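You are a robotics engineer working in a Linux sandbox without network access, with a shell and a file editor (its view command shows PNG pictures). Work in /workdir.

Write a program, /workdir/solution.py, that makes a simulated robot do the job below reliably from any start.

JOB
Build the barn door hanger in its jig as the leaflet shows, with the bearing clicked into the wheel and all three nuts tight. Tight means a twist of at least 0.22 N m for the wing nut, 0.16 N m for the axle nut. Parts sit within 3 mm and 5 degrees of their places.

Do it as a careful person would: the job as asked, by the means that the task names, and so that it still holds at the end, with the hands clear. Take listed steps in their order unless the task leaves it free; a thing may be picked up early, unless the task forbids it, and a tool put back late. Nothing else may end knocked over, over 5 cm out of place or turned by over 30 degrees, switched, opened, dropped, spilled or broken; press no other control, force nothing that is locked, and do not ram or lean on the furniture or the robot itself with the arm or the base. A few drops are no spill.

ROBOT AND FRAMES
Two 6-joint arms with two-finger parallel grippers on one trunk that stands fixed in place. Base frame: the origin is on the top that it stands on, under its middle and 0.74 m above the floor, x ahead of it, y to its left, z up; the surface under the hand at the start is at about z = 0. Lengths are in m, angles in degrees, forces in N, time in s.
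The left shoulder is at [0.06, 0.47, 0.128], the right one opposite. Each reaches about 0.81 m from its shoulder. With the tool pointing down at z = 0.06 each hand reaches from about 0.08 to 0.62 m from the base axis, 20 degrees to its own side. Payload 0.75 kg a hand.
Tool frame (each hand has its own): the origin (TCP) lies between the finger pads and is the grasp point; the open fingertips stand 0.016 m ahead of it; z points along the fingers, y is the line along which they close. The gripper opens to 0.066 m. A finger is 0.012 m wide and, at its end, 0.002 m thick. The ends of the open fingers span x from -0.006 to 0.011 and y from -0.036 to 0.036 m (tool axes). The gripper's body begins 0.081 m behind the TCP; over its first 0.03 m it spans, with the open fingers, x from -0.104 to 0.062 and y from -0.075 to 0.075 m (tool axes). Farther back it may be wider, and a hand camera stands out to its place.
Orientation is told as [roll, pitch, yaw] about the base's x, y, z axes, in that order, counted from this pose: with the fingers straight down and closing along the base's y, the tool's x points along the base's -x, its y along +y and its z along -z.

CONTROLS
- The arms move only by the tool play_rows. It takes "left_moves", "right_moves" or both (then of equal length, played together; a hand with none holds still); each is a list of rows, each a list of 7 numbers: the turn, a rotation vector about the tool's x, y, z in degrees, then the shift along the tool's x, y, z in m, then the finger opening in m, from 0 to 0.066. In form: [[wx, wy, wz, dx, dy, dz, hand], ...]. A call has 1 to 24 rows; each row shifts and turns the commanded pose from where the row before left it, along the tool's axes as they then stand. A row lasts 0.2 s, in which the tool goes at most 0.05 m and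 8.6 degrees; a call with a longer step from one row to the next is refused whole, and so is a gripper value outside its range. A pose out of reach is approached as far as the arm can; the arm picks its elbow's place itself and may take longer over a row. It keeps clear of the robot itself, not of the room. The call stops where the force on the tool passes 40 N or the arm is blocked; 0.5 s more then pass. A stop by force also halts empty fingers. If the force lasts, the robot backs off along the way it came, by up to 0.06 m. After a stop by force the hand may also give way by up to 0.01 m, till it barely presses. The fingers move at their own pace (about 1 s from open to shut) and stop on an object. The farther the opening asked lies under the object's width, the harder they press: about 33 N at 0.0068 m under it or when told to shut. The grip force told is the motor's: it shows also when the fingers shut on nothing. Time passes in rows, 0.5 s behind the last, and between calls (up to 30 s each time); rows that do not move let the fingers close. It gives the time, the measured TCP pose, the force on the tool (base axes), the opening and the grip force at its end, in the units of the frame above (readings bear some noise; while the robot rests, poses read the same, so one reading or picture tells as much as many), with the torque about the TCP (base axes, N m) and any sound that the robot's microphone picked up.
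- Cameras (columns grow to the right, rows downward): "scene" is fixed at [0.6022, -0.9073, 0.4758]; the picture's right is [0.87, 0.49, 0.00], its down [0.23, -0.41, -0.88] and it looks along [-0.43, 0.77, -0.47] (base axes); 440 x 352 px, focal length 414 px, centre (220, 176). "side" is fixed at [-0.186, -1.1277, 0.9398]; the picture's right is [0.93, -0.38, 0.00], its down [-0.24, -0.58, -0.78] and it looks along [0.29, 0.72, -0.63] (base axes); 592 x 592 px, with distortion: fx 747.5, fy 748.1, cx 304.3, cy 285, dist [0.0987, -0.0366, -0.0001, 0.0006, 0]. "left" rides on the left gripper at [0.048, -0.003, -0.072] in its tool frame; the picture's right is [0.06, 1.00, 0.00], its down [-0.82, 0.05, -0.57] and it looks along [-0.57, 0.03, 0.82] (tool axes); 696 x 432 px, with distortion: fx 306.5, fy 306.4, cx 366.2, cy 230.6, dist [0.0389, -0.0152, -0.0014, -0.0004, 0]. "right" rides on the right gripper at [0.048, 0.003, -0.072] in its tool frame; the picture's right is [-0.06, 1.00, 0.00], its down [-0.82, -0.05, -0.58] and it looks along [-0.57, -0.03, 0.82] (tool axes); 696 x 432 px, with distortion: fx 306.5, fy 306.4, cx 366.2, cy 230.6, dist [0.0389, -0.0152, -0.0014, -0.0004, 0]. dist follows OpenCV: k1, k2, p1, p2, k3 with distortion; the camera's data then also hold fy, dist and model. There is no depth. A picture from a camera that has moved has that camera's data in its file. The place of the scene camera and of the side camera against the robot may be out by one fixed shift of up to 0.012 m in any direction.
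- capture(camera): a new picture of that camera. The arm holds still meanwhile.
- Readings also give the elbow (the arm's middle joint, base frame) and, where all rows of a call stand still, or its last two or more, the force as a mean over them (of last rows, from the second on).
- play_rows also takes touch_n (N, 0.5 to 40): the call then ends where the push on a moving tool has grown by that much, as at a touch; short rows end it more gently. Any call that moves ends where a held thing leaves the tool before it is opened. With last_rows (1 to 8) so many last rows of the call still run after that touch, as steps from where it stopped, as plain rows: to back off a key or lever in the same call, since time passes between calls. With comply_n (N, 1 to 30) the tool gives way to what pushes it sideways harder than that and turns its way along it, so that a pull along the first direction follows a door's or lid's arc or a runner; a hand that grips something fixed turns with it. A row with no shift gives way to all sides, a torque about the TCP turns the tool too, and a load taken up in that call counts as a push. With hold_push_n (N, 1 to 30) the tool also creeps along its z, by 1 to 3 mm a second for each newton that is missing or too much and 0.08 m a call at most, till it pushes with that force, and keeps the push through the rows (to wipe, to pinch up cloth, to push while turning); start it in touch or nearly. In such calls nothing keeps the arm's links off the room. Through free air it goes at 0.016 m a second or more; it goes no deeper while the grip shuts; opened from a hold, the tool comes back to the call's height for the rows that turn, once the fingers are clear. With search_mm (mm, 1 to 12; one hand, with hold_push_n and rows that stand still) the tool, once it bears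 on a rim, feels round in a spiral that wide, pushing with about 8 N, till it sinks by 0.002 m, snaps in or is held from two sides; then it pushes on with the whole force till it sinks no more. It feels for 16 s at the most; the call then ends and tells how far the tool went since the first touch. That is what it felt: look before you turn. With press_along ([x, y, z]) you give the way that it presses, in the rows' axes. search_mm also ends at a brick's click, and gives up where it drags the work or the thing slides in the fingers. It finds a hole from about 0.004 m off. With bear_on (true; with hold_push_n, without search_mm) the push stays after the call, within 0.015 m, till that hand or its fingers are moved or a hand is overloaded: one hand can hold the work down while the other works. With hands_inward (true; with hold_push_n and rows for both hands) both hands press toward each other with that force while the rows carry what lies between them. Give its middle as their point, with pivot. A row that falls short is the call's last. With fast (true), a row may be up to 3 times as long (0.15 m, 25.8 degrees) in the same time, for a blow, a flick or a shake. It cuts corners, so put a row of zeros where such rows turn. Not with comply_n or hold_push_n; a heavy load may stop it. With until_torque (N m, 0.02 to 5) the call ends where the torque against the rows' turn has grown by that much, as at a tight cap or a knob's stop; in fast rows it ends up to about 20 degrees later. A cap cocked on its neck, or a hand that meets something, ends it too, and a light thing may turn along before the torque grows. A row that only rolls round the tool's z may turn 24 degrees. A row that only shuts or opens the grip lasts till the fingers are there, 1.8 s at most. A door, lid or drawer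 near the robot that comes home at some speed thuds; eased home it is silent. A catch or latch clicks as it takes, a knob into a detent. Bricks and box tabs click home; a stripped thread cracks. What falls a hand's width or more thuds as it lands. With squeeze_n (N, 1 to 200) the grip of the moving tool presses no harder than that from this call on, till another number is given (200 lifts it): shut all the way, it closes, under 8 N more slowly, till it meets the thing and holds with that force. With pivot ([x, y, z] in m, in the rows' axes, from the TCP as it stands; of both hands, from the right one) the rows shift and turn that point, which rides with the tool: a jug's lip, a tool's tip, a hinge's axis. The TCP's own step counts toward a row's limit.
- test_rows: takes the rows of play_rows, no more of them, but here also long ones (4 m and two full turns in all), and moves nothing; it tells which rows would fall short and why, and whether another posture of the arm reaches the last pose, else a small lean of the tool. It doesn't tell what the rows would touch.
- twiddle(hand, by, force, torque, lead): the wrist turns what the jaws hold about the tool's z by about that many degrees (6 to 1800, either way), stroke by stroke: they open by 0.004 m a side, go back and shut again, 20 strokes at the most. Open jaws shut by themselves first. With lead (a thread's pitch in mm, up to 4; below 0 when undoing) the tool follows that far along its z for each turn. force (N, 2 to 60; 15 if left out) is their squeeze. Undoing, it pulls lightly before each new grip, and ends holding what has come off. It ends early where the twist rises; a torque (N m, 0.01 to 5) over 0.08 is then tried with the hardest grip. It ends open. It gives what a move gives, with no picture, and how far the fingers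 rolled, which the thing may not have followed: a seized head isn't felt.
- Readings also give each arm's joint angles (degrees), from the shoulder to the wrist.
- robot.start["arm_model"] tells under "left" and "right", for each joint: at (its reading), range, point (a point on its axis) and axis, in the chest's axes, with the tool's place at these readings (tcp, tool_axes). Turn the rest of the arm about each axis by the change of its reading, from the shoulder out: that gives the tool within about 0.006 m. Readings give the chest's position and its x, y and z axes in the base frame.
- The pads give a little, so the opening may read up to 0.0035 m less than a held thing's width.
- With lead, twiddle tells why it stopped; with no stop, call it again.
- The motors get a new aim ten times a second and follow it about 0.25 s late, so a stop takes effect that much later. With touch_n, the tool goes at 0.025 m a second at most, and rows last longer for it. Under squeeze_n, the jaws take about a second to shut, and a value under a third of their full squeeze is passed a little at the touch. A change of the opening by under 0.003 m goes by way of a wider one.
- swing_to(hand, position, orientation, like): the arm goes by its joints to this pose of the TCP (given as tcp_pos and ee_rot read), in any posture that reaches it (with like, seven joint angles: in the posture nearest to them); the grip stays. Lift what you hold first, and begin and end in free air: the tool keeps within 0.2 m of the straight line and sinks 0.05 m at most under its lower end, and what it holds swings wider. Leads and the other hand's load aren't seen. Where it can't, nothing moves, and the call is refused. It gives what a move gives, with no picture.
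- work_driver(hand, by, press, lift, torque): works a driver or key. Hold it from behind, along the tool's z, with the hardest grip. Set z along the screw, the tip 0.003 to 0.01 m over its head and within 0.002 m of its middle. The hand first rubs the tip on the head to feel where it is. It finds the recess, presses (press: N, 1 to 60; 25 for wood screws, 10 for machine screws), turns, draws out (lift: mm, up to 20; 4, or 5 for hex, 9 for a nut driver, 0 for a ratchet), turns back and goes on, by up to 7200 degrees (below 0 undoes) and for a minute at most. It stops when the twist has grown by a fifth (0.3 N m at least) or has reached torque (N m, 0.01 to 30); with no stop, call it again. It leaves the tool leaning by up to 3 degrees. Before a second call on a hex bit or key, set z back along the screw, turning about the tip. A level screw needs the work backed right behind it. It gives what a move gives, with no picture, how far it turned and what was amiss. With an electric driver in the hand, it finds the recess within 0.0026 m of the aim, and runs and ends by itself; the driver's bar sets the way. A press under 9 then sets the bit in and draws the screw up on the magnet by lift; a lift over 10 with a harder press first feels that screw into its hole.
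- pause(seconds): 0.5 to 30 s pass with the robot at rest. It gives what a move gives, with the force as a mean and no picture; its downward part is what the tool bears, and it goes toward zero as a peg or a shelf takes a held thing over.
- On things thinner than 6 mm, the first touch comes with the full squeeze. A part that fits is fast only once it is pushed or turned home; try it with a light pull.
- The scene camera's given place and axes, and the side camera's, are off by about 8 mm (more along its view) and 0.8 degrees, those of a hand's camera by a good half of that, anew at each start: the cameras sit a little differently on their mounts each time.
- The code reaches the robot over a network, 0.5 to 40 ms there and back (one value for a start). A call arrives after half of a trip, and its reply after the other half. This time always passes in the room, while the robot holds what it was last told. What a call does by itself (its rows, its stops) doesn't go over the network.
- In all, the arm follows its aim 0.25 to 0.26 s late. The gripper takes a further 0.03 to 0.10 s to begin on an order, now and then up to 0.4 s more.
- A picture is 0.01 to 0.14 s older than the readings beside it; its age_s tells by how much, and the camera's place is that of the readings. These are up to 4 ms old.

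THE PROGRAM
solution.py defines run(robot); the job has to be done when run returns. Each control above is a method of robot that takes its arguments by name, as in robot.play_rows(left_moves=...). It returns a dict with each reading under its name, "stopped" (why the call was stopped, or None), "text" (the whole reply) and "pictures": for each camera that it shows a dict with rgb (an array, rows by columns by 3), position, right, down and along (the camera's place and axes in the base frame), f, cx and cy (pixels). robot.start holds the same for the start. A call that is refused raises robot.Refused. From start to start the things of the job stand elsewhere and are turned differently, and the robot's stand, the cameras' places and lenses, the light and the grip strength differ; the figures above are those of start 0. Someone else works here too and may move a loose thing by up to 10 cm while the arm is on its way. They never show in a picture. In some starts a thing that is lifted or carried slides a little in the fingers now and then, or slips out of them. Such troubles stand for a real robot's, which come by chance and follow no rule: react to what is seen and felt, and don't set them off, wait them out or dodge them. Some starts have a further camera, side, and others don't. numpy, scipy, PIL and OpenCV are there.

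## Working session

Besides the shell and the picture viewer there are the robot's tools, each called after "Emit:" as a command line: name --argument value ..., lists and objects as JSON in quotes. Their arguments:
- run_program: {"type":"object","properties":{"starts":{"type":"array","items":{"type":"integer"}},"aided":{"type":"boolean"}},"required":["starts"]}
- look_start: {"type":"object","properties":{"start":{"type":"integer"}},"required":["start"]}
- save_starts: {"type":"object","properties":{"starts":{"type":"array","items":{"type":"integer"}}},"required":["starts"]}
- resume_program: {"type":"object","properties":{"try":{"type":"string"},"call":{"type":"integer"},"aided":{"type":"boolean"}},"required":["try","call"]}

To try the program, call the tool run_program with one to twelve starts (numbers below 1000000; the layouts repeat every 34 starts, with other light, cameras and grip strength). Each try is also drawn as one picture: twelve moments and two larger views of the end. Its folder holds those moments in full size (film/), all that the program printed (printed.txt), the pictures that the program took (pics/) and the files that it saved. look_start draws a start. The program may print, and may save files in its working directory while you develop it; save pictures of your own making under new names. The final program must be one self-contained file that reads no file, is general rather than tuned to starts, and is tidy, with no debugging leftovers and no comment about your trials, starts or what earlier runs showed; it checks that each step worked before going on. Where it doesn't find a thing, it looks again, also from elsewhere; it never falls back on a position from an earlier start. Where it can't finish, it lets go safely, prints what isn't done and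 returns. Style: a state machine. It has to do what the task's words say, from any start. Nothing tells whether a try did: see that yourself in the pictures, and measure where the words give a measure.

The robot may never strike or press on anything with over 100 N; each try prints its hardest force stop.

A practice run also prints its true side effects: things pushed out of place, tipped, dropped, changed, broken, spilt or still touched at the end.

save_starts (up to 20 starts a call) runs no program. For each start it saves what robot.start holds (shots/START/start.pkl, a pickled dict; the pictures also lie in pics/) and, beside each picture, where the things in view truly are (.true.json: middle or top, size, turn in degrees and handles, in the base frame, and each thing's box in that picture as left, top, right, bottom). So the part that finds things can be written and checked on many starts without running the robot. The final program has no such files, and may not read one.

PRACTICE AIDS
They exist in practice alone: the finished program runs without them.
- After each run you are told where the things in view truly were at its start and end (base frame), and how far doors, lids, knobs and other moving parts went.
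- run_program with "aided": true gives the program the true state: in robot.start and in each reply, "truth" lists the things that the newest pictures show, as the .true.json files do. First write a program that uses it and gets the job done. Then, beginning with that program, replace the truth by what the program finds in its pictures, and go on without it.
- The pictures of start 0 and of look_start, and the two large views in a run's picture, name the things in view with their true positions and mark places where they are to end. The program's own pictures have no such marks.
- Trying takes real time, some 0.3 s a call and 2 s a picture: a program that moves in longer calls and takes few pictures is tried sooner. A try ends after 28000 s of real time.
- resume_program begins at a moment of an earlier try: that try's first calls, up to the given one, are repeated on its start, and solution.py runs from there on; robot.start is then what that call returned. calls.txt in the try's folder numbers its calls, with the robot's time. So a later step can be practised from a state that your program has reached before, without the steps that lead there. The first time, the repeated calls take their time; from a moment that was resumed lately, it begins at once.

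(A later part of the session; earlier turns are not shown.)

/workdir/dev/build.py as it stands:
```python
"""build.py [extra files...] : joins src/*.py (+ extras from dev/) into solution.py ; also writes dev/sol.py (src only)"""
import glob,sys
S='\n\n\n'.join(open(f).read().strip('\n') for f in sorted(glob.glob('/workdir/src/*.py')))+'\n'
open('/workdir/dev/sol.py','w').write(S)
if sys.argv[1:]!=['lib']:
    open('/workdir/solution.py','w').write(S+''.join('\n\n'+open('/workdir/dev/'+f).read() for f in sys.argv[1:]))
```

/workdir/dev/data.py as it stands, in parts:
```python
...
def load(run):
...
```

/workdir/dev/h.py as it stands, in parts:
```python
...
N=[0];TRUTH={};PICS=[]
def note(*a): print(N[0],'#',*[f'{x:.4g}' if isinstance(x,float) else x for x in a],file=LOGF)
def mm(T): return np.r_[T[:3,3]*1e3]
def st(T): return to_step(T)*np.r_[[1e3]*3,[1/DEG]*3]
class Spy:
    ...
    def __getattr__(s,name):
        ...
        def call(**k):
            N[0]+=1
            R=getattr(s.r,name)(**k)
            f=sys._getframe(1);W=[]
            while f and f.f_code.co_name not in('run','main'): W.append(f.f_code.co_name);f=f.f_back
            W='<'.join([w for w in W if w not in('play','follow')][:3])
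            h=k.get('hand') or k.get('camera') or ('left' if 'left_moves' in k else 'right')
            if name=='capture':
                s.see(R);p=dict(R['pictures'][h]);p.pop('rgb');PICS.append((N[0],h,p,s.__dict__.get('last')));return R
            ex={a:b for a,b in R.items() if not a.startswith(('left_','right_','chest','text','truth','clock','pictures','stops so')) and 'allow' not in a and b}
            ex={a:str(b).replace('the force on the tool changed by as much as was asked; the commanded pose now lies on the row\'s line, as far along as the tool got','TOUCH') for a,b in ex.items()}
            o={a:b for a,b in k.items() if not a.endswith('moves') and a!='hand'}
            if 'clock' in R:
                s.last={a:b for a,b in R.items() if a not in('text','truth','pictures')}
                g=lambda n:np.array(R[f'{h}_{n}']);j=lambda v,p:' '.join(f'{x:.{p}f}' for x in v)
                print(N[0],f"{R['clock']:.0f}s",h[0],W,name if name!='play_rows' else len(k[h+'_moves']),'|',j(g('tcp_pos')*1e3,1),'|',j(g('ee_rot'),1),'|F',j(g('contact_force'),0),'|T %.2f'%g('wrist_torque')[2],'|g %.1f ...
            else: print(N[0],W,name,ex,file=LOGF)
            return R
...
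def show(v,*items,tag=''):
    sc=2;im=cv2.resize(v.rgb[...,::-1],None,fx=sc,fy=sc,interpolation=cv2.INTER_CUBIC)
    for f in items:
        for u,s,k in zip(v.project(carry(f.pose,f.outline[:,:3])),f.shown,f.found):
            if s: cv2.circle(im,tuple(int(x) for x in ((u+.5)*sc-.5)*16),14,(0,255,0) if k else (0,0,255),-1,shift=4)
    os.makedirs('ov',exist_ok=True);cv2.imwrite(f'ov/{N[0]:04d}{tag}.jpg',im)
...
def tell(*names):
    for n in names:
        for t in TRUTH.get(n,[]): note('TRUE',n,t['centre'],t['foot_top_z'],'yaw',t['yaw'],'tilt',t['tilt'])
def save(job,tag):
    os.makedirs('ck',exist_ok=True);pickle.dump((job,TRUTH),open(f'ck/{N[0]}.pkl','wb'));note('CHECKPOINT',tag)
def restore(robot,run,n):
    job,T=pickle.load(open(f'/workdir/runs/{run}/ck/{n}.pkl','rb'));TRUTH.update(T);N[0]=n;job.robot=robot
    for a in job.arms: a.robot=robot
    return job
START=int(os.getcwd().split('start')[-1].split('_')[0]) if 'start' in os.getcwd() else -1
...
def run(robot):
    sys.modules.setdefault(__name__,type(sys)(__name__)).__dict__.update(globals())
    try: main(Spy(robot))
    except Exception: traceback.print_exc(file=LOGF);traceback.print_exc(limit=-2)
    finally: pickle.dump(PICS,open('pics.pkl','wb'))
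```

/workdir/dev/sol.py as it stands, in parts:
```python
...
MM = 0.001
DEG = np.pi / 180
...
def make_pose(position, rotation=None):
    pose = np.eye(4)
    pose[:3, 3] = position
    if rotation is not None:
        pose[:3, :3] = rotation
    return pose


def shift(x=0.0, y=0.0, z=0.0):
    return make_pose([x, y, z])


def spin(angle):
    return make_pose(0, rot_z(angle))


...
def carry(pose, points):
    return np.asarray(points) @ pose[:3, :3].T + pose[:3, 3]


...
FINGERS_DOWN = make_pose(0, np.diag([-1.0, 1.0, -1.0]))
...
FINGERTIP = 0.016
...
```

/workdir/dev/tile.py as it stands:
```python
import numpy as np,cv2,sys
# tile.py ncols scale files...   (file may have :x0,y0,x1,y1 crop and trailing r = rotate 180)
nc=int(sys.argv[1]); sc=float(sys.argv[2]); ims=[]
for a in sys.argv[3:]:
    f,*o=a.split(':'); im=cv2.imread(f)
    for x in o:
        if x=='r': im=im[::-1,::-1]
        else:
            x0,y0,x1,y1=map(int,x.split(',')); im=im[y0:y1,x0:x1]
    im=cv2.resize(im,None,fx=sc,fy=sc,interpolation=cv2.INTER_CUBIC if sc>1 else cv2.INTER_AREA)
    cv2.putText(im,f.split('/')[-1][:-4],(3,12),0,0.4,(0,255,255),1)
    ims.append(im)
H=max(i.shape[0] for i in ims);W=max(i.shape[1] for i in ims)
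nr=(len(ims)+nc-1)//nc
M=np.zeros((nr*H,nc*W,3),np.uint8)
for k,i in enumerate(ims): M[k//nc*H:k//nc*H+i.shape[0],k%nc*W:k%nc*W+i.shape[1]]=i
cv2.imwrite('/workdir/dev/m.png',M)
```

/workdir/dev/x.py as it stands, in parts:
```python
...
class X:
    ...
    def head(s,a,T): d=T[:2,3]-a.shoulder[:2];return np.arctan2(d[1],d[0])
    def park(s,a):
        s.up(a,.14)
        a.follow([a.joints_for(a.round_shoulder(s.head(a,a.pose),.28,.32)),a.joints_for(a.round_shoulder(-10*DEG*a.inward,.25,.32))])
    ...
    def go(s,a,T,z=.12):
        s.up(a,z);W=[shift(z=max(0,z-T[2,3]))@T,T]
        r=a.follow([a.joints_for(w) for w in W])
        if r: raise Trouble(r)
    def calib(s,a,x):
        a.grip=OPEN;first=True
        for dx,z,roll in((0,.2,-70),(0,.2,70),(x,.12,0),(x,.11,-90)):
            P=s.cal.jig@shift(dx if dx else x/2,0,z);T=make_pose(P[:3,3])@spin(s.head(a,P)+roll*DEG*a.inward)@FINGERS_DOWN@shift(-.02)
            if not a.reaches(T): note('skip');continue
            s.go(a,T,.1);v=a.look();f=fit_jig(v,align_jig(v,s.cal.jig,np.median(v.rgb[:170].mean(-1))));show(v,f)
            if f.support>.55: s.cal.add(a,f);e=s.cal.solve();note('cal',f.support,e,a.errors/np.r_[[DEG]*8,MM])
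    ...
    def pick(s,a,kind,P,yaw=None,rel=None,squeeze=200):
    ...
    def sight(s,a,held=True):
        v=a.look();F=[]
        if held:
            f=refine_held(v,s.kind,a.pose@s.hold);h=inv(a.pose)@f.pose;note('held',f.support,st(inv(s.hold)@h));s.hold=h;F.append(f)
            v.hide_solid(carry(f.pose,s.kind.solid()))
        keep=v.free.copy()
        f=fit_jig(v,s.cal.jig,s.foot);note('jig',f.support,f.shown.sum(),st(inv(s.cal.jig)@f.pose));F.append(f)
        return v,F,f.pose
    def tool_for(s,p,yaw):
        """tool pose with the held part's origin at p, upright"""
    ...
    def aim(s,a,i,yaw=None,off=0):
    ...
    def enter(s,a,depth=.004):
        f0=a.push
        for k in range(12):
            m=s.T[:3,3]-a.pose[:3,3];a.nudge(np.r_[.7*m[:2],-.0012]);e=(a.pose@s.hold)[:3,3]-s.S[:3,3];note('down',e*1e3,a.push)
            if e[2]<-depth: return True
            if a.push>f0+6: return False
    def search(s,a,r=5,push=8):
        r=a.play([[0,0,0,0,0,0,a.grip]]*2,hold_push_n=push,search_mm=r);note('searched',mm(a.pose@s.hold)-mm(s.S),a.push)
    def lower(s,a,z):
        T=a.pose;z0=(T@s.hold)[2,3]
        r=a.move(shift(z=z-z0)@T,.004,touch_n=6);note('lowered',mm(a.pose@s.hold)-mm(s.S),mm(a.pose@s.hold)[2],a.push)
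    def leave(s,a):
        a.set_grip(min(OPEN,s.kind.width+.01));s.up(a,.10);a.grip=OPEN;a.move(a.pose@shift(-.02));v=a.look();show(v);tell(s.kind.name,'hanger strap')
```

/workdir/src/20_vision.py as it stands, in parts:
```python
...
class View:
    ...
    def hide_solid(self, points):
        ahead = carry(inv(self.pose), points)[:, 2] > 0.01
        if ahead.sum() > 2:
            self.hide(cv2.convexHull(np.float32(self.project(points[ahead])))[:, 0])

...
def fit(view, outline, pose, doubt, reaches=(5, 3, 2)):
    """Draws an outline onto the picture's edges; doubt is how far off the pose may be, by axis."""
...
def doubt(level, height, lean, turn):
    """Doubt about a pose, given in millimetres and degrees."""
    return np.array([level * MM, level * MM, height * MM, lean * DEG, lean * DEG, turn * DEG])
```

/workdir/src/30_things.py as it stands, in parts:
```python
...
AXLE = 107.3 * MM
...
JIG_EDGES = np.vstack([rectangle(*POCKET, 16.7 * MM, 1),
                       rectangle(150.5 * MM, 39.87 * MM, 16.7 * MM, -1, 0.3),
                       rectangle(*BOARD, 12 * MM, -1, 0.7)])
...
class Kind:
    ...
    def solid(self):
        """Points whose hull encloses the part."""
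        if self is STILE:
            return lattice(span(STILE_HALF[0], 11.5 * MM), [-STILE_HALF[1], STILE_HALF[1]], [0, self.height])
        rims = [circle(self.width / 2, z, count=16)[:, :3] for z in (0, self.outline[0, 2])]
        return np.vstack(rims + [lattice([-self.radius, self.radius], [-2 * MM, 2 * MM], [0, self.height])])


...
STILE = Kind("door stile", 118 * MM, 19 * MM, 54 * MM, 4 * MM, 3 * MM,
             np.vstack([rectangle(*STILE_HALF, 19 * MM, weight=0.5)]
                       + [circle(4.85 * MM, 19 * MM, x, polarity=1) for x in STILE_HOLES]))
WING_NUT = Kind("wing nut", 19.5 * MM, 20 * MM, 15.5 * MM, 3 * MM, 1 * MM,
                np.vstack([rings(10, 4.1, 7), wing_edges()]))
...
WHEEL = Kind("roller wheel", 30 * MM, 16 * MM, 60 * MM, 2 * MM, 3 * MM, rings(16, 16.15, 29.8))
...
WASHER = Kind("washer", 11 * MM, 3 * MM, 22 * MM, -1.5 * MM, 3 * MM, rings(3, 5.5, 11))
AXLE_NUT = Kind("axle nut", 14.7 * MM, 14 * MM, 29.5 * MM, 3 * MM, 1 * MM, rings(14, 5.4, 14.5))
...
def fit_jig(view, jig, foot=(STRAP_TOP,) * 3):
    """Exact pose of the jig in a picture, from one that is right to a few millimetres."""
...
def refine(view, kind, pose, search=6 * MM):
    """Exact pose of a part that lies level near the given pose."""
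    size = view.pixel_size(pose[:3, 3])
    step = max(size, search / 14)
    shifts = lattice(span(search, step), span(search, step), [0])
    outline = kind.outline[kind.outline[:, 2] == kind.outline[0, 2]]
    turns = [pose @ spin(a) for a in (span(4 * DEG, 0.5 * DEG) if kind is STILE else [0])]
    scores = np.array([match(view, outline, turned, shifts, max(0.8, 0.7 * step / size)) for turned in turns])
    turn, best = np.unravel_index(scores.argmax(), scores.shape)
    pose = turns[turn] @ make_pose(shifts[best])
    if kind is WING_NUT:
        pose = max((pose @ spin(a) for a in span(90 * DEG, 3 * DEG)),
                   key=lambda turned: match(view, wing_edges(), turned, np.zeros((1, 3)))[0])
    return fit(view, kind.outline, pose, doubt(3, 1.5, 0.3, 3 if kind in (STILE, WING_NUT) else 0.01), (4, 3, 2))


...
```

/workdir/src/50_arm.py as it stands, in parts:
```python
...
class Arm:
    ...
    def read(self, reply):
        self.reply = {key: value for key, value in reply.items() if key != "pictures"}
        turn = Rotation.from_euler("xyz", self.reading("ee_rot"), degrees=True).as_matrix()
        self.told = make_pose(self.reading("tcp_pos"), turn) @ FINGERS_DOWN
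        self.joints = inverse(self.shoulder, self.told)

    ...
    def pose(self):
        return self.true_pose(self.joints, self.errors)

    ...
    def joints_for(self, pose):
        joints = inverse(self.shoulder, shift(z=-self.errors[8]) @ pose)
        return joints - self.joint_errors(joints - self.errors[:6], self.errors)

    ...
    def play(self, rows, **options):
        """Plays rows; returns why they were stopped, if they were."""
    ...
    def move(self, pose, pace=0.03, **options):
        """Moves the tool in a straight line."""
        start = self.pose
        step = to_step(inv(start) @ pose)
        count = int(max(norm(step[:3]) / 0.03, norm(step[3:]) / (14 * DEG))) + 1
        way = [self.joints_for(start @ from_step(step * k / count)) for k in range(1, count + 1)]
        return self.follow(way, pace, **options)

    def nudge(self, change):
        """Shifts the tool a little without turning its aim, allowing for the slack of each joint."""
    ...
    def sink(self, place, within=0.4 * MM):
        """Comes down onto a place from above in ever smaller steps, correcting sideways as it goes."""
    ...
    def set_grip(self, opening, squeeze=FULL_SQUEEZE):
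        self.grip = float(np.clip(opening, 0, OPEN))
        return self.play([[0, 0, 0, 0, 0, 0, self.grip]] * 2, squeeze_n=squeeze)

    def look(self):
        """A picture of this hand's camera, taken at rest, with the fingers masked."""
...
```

View /workdir/dev/m.png

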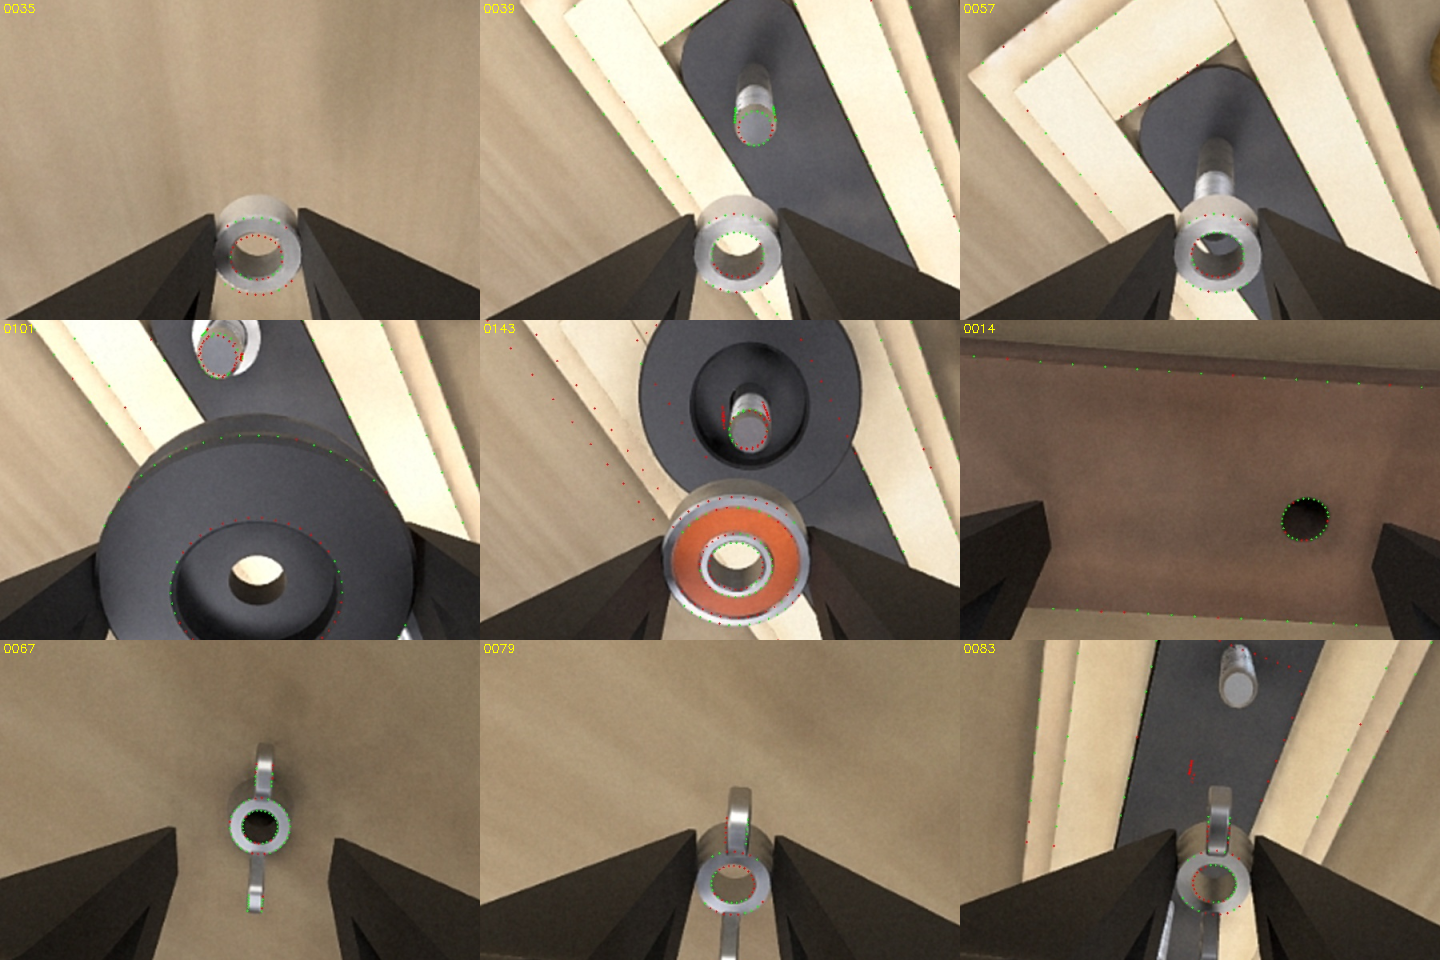

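```bash
cd /workdir && python3 - <<'E'
f='dev/x.py';s=open(f).read()
s=s.replace('''        keep=v.free.copy()
        f=fit_jig(v,s.cal.jig,s.foot);''','''        keep=v.free.copy()
        if s.foot[2]>.04: v.hide_solid(carry(s.cal.jig@shift(AXLE,0,.027),WHEEL.solid()))
        if s.foot[0]>.03: v.hide_solid(carry(s.cal.jig@shift(-.0843,0,.017),STILE.solid()))
        f=fit(v,JIG_EDGES,s.cal.jig,doubt(2,1,.3,.3),(7,5,3,2));v.free=keep;''')
a=s.index("    def lower");b=s.index("    def leave")
s=s[:a]+'''    def lower(s,a,z):
        for k in range(12):
            h=(a.pose@s.hold)[2,3]-z
            if h<.0012 or a.push>11: break
            m=s.T[:3,3]-a.pose[:3,3];a.nudge(np.r_[np.clip(.3*m[:2],-.0004,.0004),-min(.006,max(.6*h,.0015))])
        note('lowered',mm(a.pose@s.hold)-mm(s.S),mm(a.pose@s.hold)[2],a.push)
'''+s[b:]
open(f,'w').write(s)
f='src/30_things.py';s=open(f).read()
s=s.replace("doubt(3, 1.5, 0.3, 3 if","doubt(3, 1.5 if kind is STILE else 0.1, 0.3, 3 if")
open(f,'w').write(s)
f='dev/h.py';s=open(f).read()
s=s.replace("'pictures','stops so')","'pictures','stops so','stopped in')")
s=s.replace("""                g=lambda n:""","""                MOVES.append((N[0],name,k,s.last,R['stopped']))
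                g=lambda n:""").replace("PICS=[]","PICS=[];MOVES=[]").replace("pickle.dump(PICS,open('pics.pkl','wb'))","pickle.dump(PICS,open('pics.pkl','wb'));pickle.dump(MOVES,open('moves.pkl','wb'))")
open(f,'w').write(s)
E
cat > dev/e1.py <<'E'
def main(robot):
    if START==0:
        s=restore(robot,'013_start0',139);a=s.R;note(os.getcwd())
        s.aim(a,2)
        if not s.enter(a): s.search(a)
        s.lower(a,.039);s.leave(a);save(s,'bearing')
        a.grip=.024;T=make_pose([*s.S[:2,3],.046+FINGERTIP])@spin(s.head(a,s.S))@FINGERS_DOWN@shift(-.0035)
        a.move(shift(z=.035)@T);a.sink(T[:3,3]+[0,0,.02],1*MM);a.sink(T[:3,3]+[0,0,.002],1*MM);show(a.look())
        for k in range(14):
            a.play([[0,0,0,0,0,.0012,a.grip]]);note('press',mm(a.pose)-mm(T),a.push)
            if a.push>34 or 'click' in a.reply['text']: break
        s.leave(a);s.foot[2]=.046;save(s,'pressed')
        s.pick(a,WASHER,s.where['washer'][0],yaw=0);save(s,'picked');s.aim(a,2)
        if not s.enter(a): s.search(a)
        s.lower(a,.046);s.leave(a);save(s,'washer')
        s.pick(a,AXLE_NUT,s.where['axle nut'][0],yaw=0);save(s,'picked');s.aim(a,2);save(s,'aimed');s.enter(a);show(a.look());tell('axle nut');save(s,'entered')
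    else:
        s=X(robot);a=s.L;s.park(s.R);s.calib(a,-.09);save(s,'cal')
        s.pick(a,STILE,s.where[STILE.name][0],rel=0,yaw=-65*DEG);save(s,'picked')
        C=lambda J,z:J@shift(-.0843,0,z)@inv(s.hold)
        note(a.joints_for(C(s.cal.jig,.06))/DEG)
        s.go(a,C(s.cal.jig,.072)@shift(0,-.05));v,F,J=s.sight(a);show(v,*F);s.T=C(J,.054)
        a.move(C(J,.068));a.move(C(J,.062));ok=a.sink(s.T[:3,3]);note(ok,st(inv(s.T)@a.pose));v,F,J2=s.sight(a);show(v,*F);s.S=J@shift(-.0843,0,.051);save(s,'aimed')
        if not s.enter(a): s.search(a)
        s.lower(a,.017);s.leave(a);s.foot[:2]=[.036]*2;save(s,'placed')
        s.pick(a,WING_NUT,s.where['wing nut'][0],rel=0);save(s,'picked')
        s.aim(a,0);save(s,'aimed');s.enter(a);v=a.look();show(v);tell('wing nut');save(s,'entered')
E
sed -i 's/rel=0,yaw=-65\*DEG/rel=0,yaw=115*DEG/' dev/e1.py
python3 dev/build.py h.py x.py e1.py
```

```text
(no output)
```

Emit:
resume_program --try "013_start0" --call 139 --aided true

```text
start 0: the program ran to its end; ended at 262 s after 135 calls; force stops 0; side effects: hanger nut is still touched; picture: runs/014_start0/film.png
truly, at the start (base frame, m): door stile middle [0.427, 0.069, 0.01], turned 115.0 degrees; spacer middle [0.222, -0.354, 0.005], turned -58.0 degrees; roller wheel middle [0.051, -0.293, 0.008], turned -180.0 degrees; washer middle [0.195, -0.425, 0.015], turned -90.0 degrees; wing nut middle [0.184, 0.324, 0.01], turned 31.0 degrees; wing nut middle [0.139, 0.135, 0.01], turned -94.0 degrees; ball bearing middle [0.291, -0.438, 0.005], turned -31.0 degrees; axle nut middle [0.115, -0.185, 0.007], turned -89.0 degrees; hanger strap middle [0.195, -0.099, 0.039], turned -90.0 degrees; leaflet middle [0.52, -0.419, 0.133], turned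 -96.0 degrees
truly, at the end (base frame, m): door stile middle [0.427, 0.069, 0.01], turned 115.0 degrees; spacer middle [0.195, -0.206, 0.022], turned -80.0 degrees; roller wheel middle [0.195, -0.207, 0.035], turned 150.0 degrees; washer middle [0.195, -0.206, 0.047], turned -30.0 degrees; wing nut middle [0.184, 0.324, 0.01], turned 31.0 degrees; wing nut middle [0.139, 0.135, 0.01], turned -94.0 degrees; ball bearing middle [0.195, -0.207, 0.041], turned -60.0 degrees; axle nut middle [0.195, -0.207, 0.065], turned -25.0 degrees; hanger strap middle [0.195, -0.1, 0.039], turned -90.0 degrees; leaflet middle [0.52, -0.419, 0.133], turned -96.0 degrees
```

Emit:
run_program --starts '[34]' --aided true

```text
start 34: the program ran to its end; ended at 91 s after 95 calls; force stops 0; side effects: hanger wing0 is still touched; picture: runs/015_start34/film.png
truly, at the start (base frame, m): door stile middle [0.427, 0.069, 0.01], turned 115.0 degrees; spacer middle [0.222, -0.354, 0.005], turned -58.0 degrees; roller wheel middle [0.051, -0.293, 0.008], turned -180.0 degrees; washer middle [0.195, -0.425, 0.015], turned -90.0 degrees; wing nut middle [0.184, 0.324, 0.01], turned 31.0 degrees; wing nut middle [0.139, 0.135, 0.01], turned -94.0 degrees; ball bearing middle [0.291, -0.438, 0.005], turned -31.0 degrees; axle nut middle [0.115, -0.185, 0.007], turned -89.0 degrees; hanger strap middle [0.195, -0.099, 0.039], turned -90.0 degrees; leaflet middle [0.52, -0.419, 0.133], turned -96.0 degrees
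truly, at the end (base frame, m): door stile middle [0.196, -0.014, 0.027], turned -90.0 degrees; spacer middle [0.222, -0.354, 0.005], turned -58.0 degrees; roller wheel middle [0.051, -0.293, 0.008], turned -180.0 degrees; washer middle [0.195, -0.425, 0.015], turned -90.0 degrees; wing nut middle [0.195, 0.005, 0.056], turned -76.0 degrees; wing nut middle [0.139, 0.135, 0.01], turned -94.0 degrees; ball bearing middle [0.291, -0.438, 0.005], turned -31.0 degrees; axle nut middle [0.115, -0.185, 0.007], turned -89.0 degrees; hanger strap middle [0.195, -0.099, 0.039], turned -90.0 degrees; leaflet middle [0.52, -0.419, 0.133], turned -96.0 degrees
```

```bash
cd /workdir && ls runs | tail -3; for r in $(ls -d runs/* | tail -2); do grep -E '#|stopped|search|Error|reach|sound' $r/log.txt | cut -c1-330; done
```

```text
013_start34
014_start0
015_start34
139 # /workdir/runs/014_start0
143 # held 0.4522 [-0.09 -0.19  0.28  0.31  0.1  -0.  ]
143 # jig 0.9342 76 [ 0.96  0.4  -0.24  0.19  0.06 -0.13]
143 # stud 0.2812 [ 0.18 -0.17  0.   -0.   -0.   -0.  ]
150 # settled True [-0.11  0.11  1.44 -0.18  0.51  0.25]
152 # held 0.4211 [ 0.19 -0.43  0.49  0.3   0.11 -0.  ]
152 # jig 0.8932 103 [ 1.02  1.23 -0.3   0.02 -0.03 -0.25]
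152 # stud1-2 [0.8  0.06 0.11] part-stud [-0.34 -0.24  2.18]
153 # down [0.11 0.77 2.1 ] 1.9
154 # down [0.13 0.37 1.1 ] 1.1
155 # down [-0.33  0.4  -0.1 ] 2.8
156 # down [-0.17 -0.16 -1.31] 6.2
157 157s r search 2 | 201.2 -207.7 68.6 | -1.9 1.1 62.3 |F 1 2 -0 |T 0.02 |g 28.9 33 {'hold_push_n': 8, 'search_mm': 5} {'stopped': 'stopped in row 2 (right hand): it sank and bears again, or is held from two sides; the commanded pose is now the measured one', 'the right tool went since the first touch': '[0.0006, 0.0021, -0.011
157 # searched [  0.48   1.98 -12.51] -0.1
159 # lowered [  0.99   1.87 -19.92] 44.72 14
164 # TRUE ball bearing [0.195, -0.206, 0.042] [0.037, 0.046] yaw -60 tilt 0
164 # TRUE hanger strap [0.195, -0.099, 0.039] [0.012, 0.065] yaw -90 tilt 0
164 # CHECKPOINT bearing
176 # press [ 0.04 -0.06  0.35] 6.7
177 # press [-0.06 -0.36 -0.47] 6.9
178 # press [-0.06 -0.36 -0.57] 10.3
179 # press [ 0.05 -0.17 -0.66] 15.9
180 # press [ 0.16 -0.07 -0.66] 15.8
181 # press [ 0.17 -0.07 -0.75] 19.7
182 # press [ 0.19  0.04 -0.74] 22.7
183 # press [ 0.19  0.13 -0.73] 27
184 # press [ 0.21  0.12 -0.72] 27.6
185 # press [ 0.22  0.12 -0.71] 30.8
186 # press [ 0.22  0.12 -0.81] 33.3
187 # press [ 0.53  0.12 -0.81] 39.6
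192 # TRUE ball bearing [0.195, -0.205, 0.041] [0.036, 0.045] yaw -59 tilt 0
192 # TRUE hanger strap [0.195, -0.099, 0.039] [0.012, 0.065] yaw -90 tilt 0
192 # CHECKPOINT pressed
196 # hover washer 0.6406 [-3.85  3.63 -0.   -0.    0.02  0.  ]
199 # low 0.5781 [ 0.33 -0.23 -0.01 -0.02  0.    0.  ]
207 # settled True [ 0.13 -0.1   0.79 -0.21 -0.28 -0.86]
208 # opening 0.0218
211 # held 0.5417 [ 2.94  0.   13.7 ] [ 2.36  0.09 13.29] [-0.1   0.58  0.41  0.29  0.01 -0.  ]
211 # TRUE washer [0.193, -0.427, 0.053] [0.051, 0.054] yaw -90 tilt 1
211 # CHECKPOINT picked
215 # held 0.48 [ 0.13 -0.28  0.35  0.29 -0.07  0.  ]
215 # jig 0.9351 77 [ 1.08  0.82 -0.24  0.21  0.04 -0.08]
215 # stud 0.4375 [-0.08 -0.62  0.    0.   -0.   -0.  ]
223 # settled True [-0.32 -0.06  0.62 -0.04  0.94  0.38]
225 # held 0.48 [ 0.47 -0.07  0.14  0.06  0.06  0.  ]
225 # jig 0.8913 92 [ 1.27  0.84 -0.3  -0.01 -0.05 -0.18]
225 # stud1-2 [ 0.07 -0.08  0.12] part-stud [ 0.46 -0.1   2.67]
226 # down [0.9  0.74 2.68] 1.1
227 # down [ 0.43 -0.36  0.97] -0.1
228 # down [ 0.04 -0.76  0.36] 3.4
229 # down [ 0.4  -0.3   0.17] 9
230 229s r search 2 | 201.6 -210.9 58.6 | -1.6 -0.9 62.8 |F 10 15 10 |T 0.01 |g 21.8 33 {'hold_push_n': 8, 'search_mm': 5} {'the right tool went since the first touch': '[0.0002, -0.0016, 0.0003]'}
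230 # searched [  2.14  -0.57 -15.87] 10.3
231 # lowered [  1.97  -0.58 -15.99] 48.68 16.3
236 # TRUE washer [0.196, -0.206, 0.047] [0.045, 0.048] yaw -30 tilt 0
236 # TRUE hanger strap [0.195, -0.1, 0.039] [0.012, 0.065] yaw -90 tilt 0
236 # CHECKPOINT washer
240 # hover axle nut 0.7391 [ 0.11  0.79 -0.03 -0.03  0.06  0.  ]
243 # low 0.7391 [-0.15  0.38 -0.    0.07  0.    0.  ]
252 # settled True [ 0.2  -0.5   2.76  0.78  0.39  0.25]
253 # opening 0.0293
256 # held 0.5556 [ 0.69  0.   16.24] [ 0.03  0.37 16.4 ] [-0.35  0.67 -0.17 -0.13 -0.07 -0.  ]
256 # TRUE axle nut [0.116, -0.187, 0.044] [0.037, 0.052] yaw -89 tilt 1
256 # CHECKPOINT picked
260 # held 0.4 [ 0.16  0.02  0.33  0.15 -0.05  0.  ]
260 # jig 0.863 73 [ 1.12  0.94 -0.28  0.17  0.03 -0.18]
260 # stud 0.5312 [ 0.83 -0.28  0.    0.   -0.   -0.  ]
266 # settled True [-0.33  0.04  0.37  0.07  0.09 -0.03]
268 # held 0.4815 [-0.09  0.05  0.15  0.06 -0.09  0.  ]
268 # jig 0.9255 94 [ 1.07  1.1  -0.36 -0.03 -0.07 -0.27]
268 # stud1-2 [0.21 0.17 0.11] part-stud [-0.04  0.26  2.57]
268 # CHECKPOINT aimed
269 # down [ 0.02 -0.21  0.97] 3.8
270 # down [ 0.19  0.34 -0.81] 3.7
271 # down [-0.    0.32 -2.62] 4.3
272 # down [ 0.18  0.58 -4.91] 3
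274 # TRUE axle nut [0.195, -0.207, 0.065] [0.058, 0.072] yaw -25 tilt 0
274 # CHECKPOINT entered
1 # skip
1 # skip
4 # cal 0.8249 [0.02] [ 0.   -0.05  0.01 -2.16  0.42  0.01 -0.01  0.    0.04]
7 # cal 0.7409 [0.82 0.81] [ 0.   -0.03  0.04 -1.94  0.26 -0.07 -0.03  0.01 -0.07]
7 # CHECKPOINT cal
10 # hover door stile 0.8537 [-4.48  7.87 -0.17 -0.01  0.19  0.99]
13 # low 0.832 [ 0.2   0.13 -0.22 -0.01 -0.03 -0.05]
25 # settled True [ 0.64 -0.19 -0.43  0.13 -1.02  0.22]
26 # opening 0.0535
29 # held 0.8291 [ 2.73  0.   20.38] [ 2.41  0.02 20.13] [ 0.31  0.02  0.26 -0.04  0.01 -0.02]
29 # TRUE door stile [0.426, 0.07, 0.044] [0.033, 0.055] yaw 115 tilt 1
29 # CHECKPOINT picked
29 # [-75.29  32.85  70.3    1.56  75.48  14.46]
34 # held 0.6379 [ 0.13 -0.01  0.07 -0.04  0.07  0.03]
34 # jig 0.8659 82 [-1.17  0.03  0.55 -0.25 -0.42 -0.14]
40 # True [-0.26  0.27  0.26  0.22 -0.49  0.52]
42 # held 0.8793 [-0.02 -0.07 -0.07 -0.13 -0.05 -0.06]
42 # jig 0 0 [ 0. -0.  0.  0.  0. -0.]
42 # CHECKPOINT aimed
43 # down [ 0.28 -0.23  1.16] 3.4
44 # down [ 0.28 -0.43 -0.34] 2.7
45 # down [ 0.16 -0.54 -1.93] 3.3
46 # down [-0.03 -0.13 -3.33] 2.5
47 # down [-0.02 -0.03 -5.43] 2.6
52 # lowered [ -0.21  -0.1  -33.33] 17.6 5.2
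57 # TRUE door stile [0.196, -0.014, 0.027] [0.017, 0.036] yaw -90 tilt 0
57 # TRUE hanger strap [0.195, -0.099, 0.039] [0.012, 0.065] yaw -90 tilt 0
57 # CHECKPOINT placed
61 # hover wing nut 0.825 [-5.24 -2.87  0.02  0.09 -0.08  0.59]
64 # low 0.8 [ 0.1   0.09  0.04  0.09 -0.12 -0.18]
73 # settled True [-0.26 -0.14  0.82 -0.49 -0.23 -0.56]
74 # opening 0.0155
77 # held 0.4179 [ 1.33  0.   18.18] [ 1.3  -0.23 18.  ] [ 0.03 -0.23  0.17  0.04 -0.14  0.04]
77 # TRUE wing nut [0.183, 0.324, 0.048] [0.038, 0.058] yaw 31 tilt 1
77 # TRUE wing nut [0.139, 0.135, 0.01] [0.0, 0.02] yaw -94 tilt 0
77 # CHECKPOINT picked
81 # held 0.5075 [-0.17  0.06  0.16  0.19 -0.07 -0.32]
81 # jig 0.7778 99 [ 1.31  0.46 -0.21  0.01 -0.15 -0.03]
81 # stud 0.8889 [-1.51 -0.16 -0.    0.   -0.    0.  ]
87 # settled True [-0.33 -0.11  0.07  0.14 -0.74 -0.18]
89 # held 0.5224 [-0.11  0.06  0.14  0.17 -0.05  0.08]
89 # jig 0.7245 98 [ 0.89  0.66  0.02  0.01 -0.21  0.01]
89 # stud1-2 [0.13 0.47 0.12] part-stud [ 0.69 -0.49  2.95]
89 # CHECKPOINT aimed
90 # down [ 0.18  0.94 -0.33] 1.9
91 # down [ 0.02  1.29 -3.04] 0.9
92 # down [ 0.12  1.28 -3.04] 0.9
93 # down [ 0.13  0.49 -4.04] 2.2
95 # TRUE wing nut [0.195, 0.005, 0.056] [0.046, 0.066] yaw -76 tilt 0
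95 # TRUE wing nut [0.139, 0.135, 0.01] [0.0, 0.02] yaw -94 tilt 0
95 # CHECKPOINT entered
```

```bash
cd /workdir && grep -v '#' runs/014_start0/log.txt | awk '($1>=157 && $1<=161)||($1>=184&&$1<=189)' | cut -c1-400; python3 - <<'E'
import pickle
M=pickle.load(open('/workdir/runs/014_start0/moves.pkl','rb'))
print({k for m in M for k in m[3]})
E
head -3 runs/014_start0/calls.txt; cd runs/014_start0/ov; ls | head -8 | tr '\n' ' '; python3 /workdir/dev/tile.py 3 1 0164.jpg:450,50,1000,500 0175.jpg:450,50,1000,500 0192.jpg:450,50,1000,500; ls /workdir/runs/004_start0/pics/*.png /workdir/runs/005_start0/pics/00*.png | xargs -n1 basename | tr '\n' ' '
```

```text
157 157s r search 2 | 201.2 -207.7 68.6 | -1.9 1.1 62.3 |F 1 2 -0 |T 0.02 |g 28.9 33 {'hold_push_n': 8, 'search_mm': 5} {'stopped': 'stopped in row 2 (right hand): it sank and bears again, or is held from two sides; the commanded pose is now the measured one', 'the right tool went since the first touch': '[0.0006, 0.0021, -0.0113]'}
158 158s r nudge<lower 1 | 201.5 -207.8 63.6 | -1.9 0.2 62.4 |F 1 3 8 |T 0.00 |g 28.9 33  
159 159s r nudge<lower 1 | 201.3 -208.1 61.2 | -1.9 0.1 62.4 |F -1 -1 14 |T -0.04 |g 28.9 33  
160 160s r set_grip<leave 2 | 201.2 -208.2 56.6 | -1.9 0.4 62.4 |F -0 1 6 |T -0.15 |g 39.8 0 {'squeeze_n': 200} 
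161 161s r move<up<leave 2 | 201.5 -211.3 95.8 | -2.0 0.5 62.0 |F -1 -1 -5 |T -0.09 |g 39.8 0  
184 176s r  1 | 200.8 -209.3 58.3 | -2.3 -0.2 63.6 |F -1 -0 28 |T -0.01 |g 23.8 0  
185 177s r  1 | 200.8 -209.3 58.3 | -2.3 -0.3 63.6 |F -2 -4 31 |T 0.00 |g 23.8 1  
186 177s r  1 | 200.8 -209.3 58.2 | -2.3 -0.3 63.6 |F -3 -5 33 |T -0.02 |g 23.8 0  
187 178s r  1 | 201.1 -209.3 58.2 | -2.3 -0.3 63.6 |F -4 -6 40 |T -0.01 |g 23.8 0  
188 179s r set_grip<leave 2 | 200.7 -207.4 56.5 | -2.1 -0.8 63.4 |F -4 -3 31 |T -0.20 |g 37.8 0 {'squeeze_n': 200} 
189 180s r move<up<leave 2 | 199.5 -211.3 79.4 | -2.4 0.9 63.5 |F -0 -1 -6 |T 0.08 |g 39.8 0  
{'chest axes', 'right_contact_force', 'left_opening', 'left_wrist_torque', 'left_mean force', 'left_joint angles', 'right_mean force', 'right_joint angles', 'right_ee_rot', 'right_opening', 'heard', 'the right tool went since the first touch', "right joints allow a turn about the tool's z of", 'left_finger_force', 'chest position', 'right_wrist_torque', 'left_ee_rot', 'clock', 'right_tcp_pos', 'left_tcp_pos', 'left_contact_force', 'stopped', 'right_elbow', 'stopped in row 2 (right hand)', 'right_finger_force', 'left_elbow'}
1 4.8 s play_rows
2 6.5 s play_rows
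3 7.2 s play_rows
0143.jpg 0152.jpg 0164.jpg 0175.jpg 0192.jpg 0196.jpg 0199.jpg 0211.jpg 000_left.png 000_right.png 000_scene.png 000_side.png 005_right.png 007_right.png 010_right.png 012_right.png 014_right.png 016_right.png 000_left.png 000_right.png 000_scene.png 000_side.png 003_right.png 008_right.png 
```

View /workdir/dev/m.png

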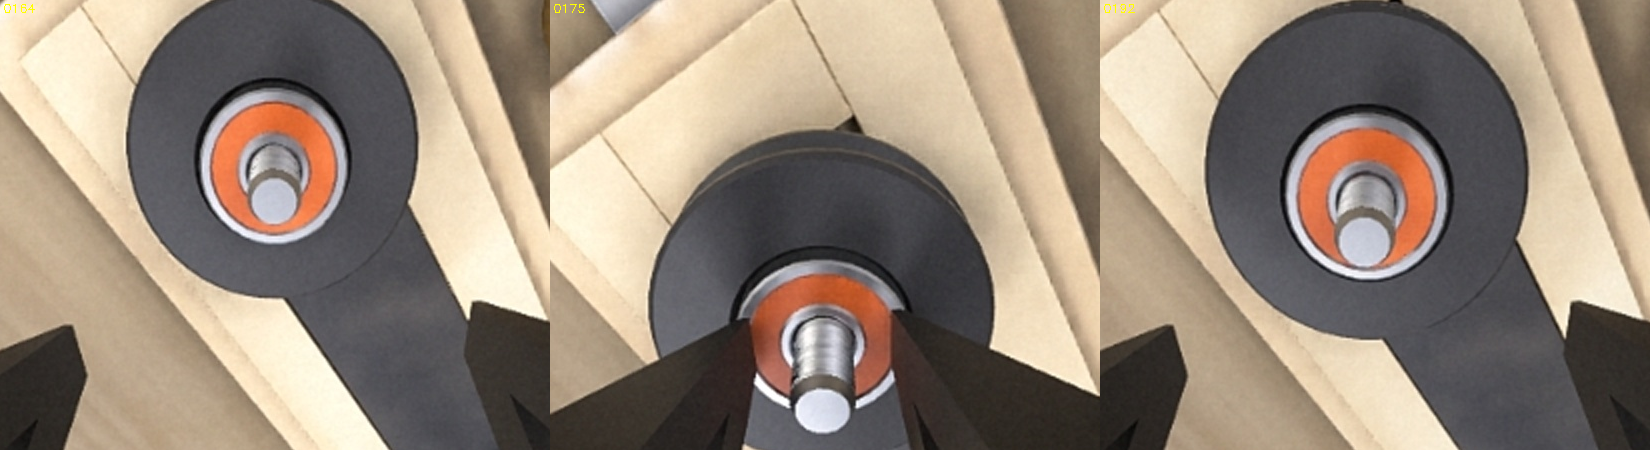

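```bash
cd /workdir && grep heard runs/01*/log.txt | cut -c1-300;  grep -v '#' runs/014_start0/log.txt | awk '($1>=170 && $1<=179)' | cut -c1-200
```

```text
runs/014_start0/log.txt:177 171s r  1 | 200.6 -209.8 58.6 | -2.4 0.4 63.5 |F 2 1 7 |T 0.01 |g 23.8 0  {'heard': 'snap'}
170 166s r nudge<sink 1 | 200.9 -209.8 70.6 | -2.3 0.5 63.4 |F 1 1 3 |T -0.02 |g 23.8 0  
171 167s r nudge<sink 1 | 201.1 -209.8 65.4 | -2.3 0.5 63.5 |F 1 2 4 |T -0.02 |g 23.8 0  
172 168s r nudge<sink 1 | 200.9 -208.9 62.4 | -2.3 0.5 63.5 |F 3 1 4 |T 0.06 |g 23.8 0  
173 169s r nudge<sink 1 | 200.6 -209.5 59.6 | -2.3 0.4 63.5 |F 1 2 6 |T -0.06 |g 23.8 0  
174 169s r look 1 | 200.6 -209.5 59.5 | -2.3 0.4 63.5 |F -1 2 6 |T -0.08 |g 23.8 0  
176 170s r  1 | 200.7 -209.5 59.4 | -2.3 0.4 63.5 |F 2 2 7 |T -0.03 |g 23.8 0  
177 171s r  1 | 200.6 -209.8 58.6 | -2.4 0.4 63.5 |F 2 1 7 |T 0.01 |g 23.8 0  {'heard': 'snap'}
178 172s r  1 | 200.6 -209.8 58.5 | -2.4 0.4 63.5 |F -0 -1 10 |T -0.07 |g 23.8 0  
179 172s r  1 | 200.7 -209.6 58.4 | -2.4 0.3 63.5 |F -0 1 16 |T -0.03 |g 23.8 0  
```

```bash
cd /workdir && cat > dev/e1.py <<'E'
def main(robot):
    if START==0:
        s=restore(robot,'014_start0',274);a=s.R
        s.enter(a,.012);show(a.look());tell('axle nut')
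        for by in(180,360,1800,1800,1800):
            a.read(robot.twiddle(hand='right',by=by,lead=1.5,torque=.3));a.grip=a.opening;show(a.look());tell('axle nut','hanger strap')
    else:
        s=restore(robot,'015_start34',95);a=s.L
        s.enter(a,.012);show(a.look());tell('wing nut')
        for by in(-60,-60,60,60,60,60):
            a.play([[0,0,by/4,0,0,0,0]]*4);note(mm(a.pose@s.hold)-mm(s.S))
        show(a.look());tell('wing nut');a.set_grip(.05);show(a.look());tell('wing nut');save(s,'x')
        for k in range(2):
            a.play([[0,0,-22.5,0,0,0,a.grip]]*8);a.set_grip(0)
            for by in(90,90):
                a.play([[0,0,by/4,0,0,.00125/16,0]]*4);note(mm(a.pose@s.hold)-mm(s.S))
            a.set_grip(.05);show(a.look());tell('wing nut')
        save(s,'y')
E
python3 dev/build.py h.py x.py e1.py
```

```text
(no output)
```

Emit:
resume_program --try "014_start0" --call 274 --aided true

```text
start 0: the program ran to its end; ended at 464 s after 18 calls; force stops 0; side effects: hanger wheel is still touched; hanger bearing is still touched; picture: runs/016_start0/film.png
truly, at the start (base frame, m): door stile middle [0.427, 0.069, 0.01], turned 115.0 degrees; spacer middle [0.222, -0.354, 0.005], turned -58.0 degrees; roller wheel middle [0.051, -0.293, 0.008], turned -180.0 degrees; washer middle [0.195, -0.425, 0.015], turned -90.0 degrees; wing nut middle [0.184, 0.324, 0.01], turned 31.0 degrees; wing nut middle [0.139, 0.135, 0.01], turned -94.0 degrees; ball bearing middle [0.291, -0.438, 0.005], turned -31.0 degrees; axle nut middle [0.115, -0.185, 0.007], turned -89.0 degrees; hanger strap middle [0.195, -0.099, 0.039], turned -90.0 degrees; leaflet middle [0.52, -0.419, 0.133], turned -96.0 degrees
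truly, at the end (base frame, m): door stile middle [0.427, 0.069, 0.01], turned 115.0 degrees; roller wheel middle [0.194, -0.206, 0.035], turned 26.0 degrees; washer middle [0.194, -0.207, 0.048], turned -148.0 degrees; wing nut middle [0.184, 0.324, 0.01], turned 31.0 degrees; wing nut middle [0.139, 0.135, 0.01], turned -94.0 degrees; ball bearing middle [0.194, -0.206, 0.042], turned -178.0 degrees; axle nut middle [0.195, -0.206, 0.064], turned -176.0 degrees; hanger strap middle [0.195, -0.099, 0.039], turned -90.0 degrees; leaflet middle [0.52, -0.419, 0.133], turned -96.0 degrees
```

Emit:
resume_program --try "015_start34" --call 95 --aided true

```text
start 34: the program ran to its end; ended at 122 s after 31 calls; force stops 0; side effects: none; picture: runs/017_start34/film.png
truly, at the start (base frame, m): door stile middle [0.427, 0.069, 0.01], turned 115.0 degrees; spacer middle [0.222, -0.354, 0.005], turned -58.0 degrees; roller wheel middle [0.051, -0.293, 0.008], turned -180.0 degrees; washer middle [0.195, -0.425, 0.015], turned -90.0 degrees; wing nut middle [0.184, 0.324, 0.01], turned 31.0 degrees; wing nut middle [0.139, 0.135, 0.01], turned -94.0 degrees; ball bearing middle [0.291, -0.438, 0.005], turned -31.0 degrees; axle nut middle [0.115, -0.185, 0.007], turned -89.0 degrees; hanger strap middle [0.195, -0.099, 0.039], turned -90.0 degrees; leaflet middle [0.52, -0.419, 0.133], turned -96.0 degrees
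truly, at the end (base frame, m): door stile middle [0.196, -0.015, 0.027], turned -90.0 degrees; spacer middle [0.222, -0.354, 0.005], turned -58.0 degrees; roller wheel middle [0.051, -0.293, 0.008], turned -180.0 degrees; washer middle [0.195, -0.425, 0.015], turned -90.0 degrees; wing nut middle [0.195, 0.004, 0.052], turned 87.0 degrees; wing nut middle [0.139, 0.135, 0.01], turned -94.0 degrees; ball bearing middle [0.291, -0.438, 0.005], turned -31.0 degrees; axle nut middle [0.115, -0.185, 0.007], turned -89.0 degrees; hanger strap middle [0.195, -0.1, 0.039], turned -90.0 degrees; leaflet middle [0.52, -0.419, 0.133], turned -96.0 degrees
```

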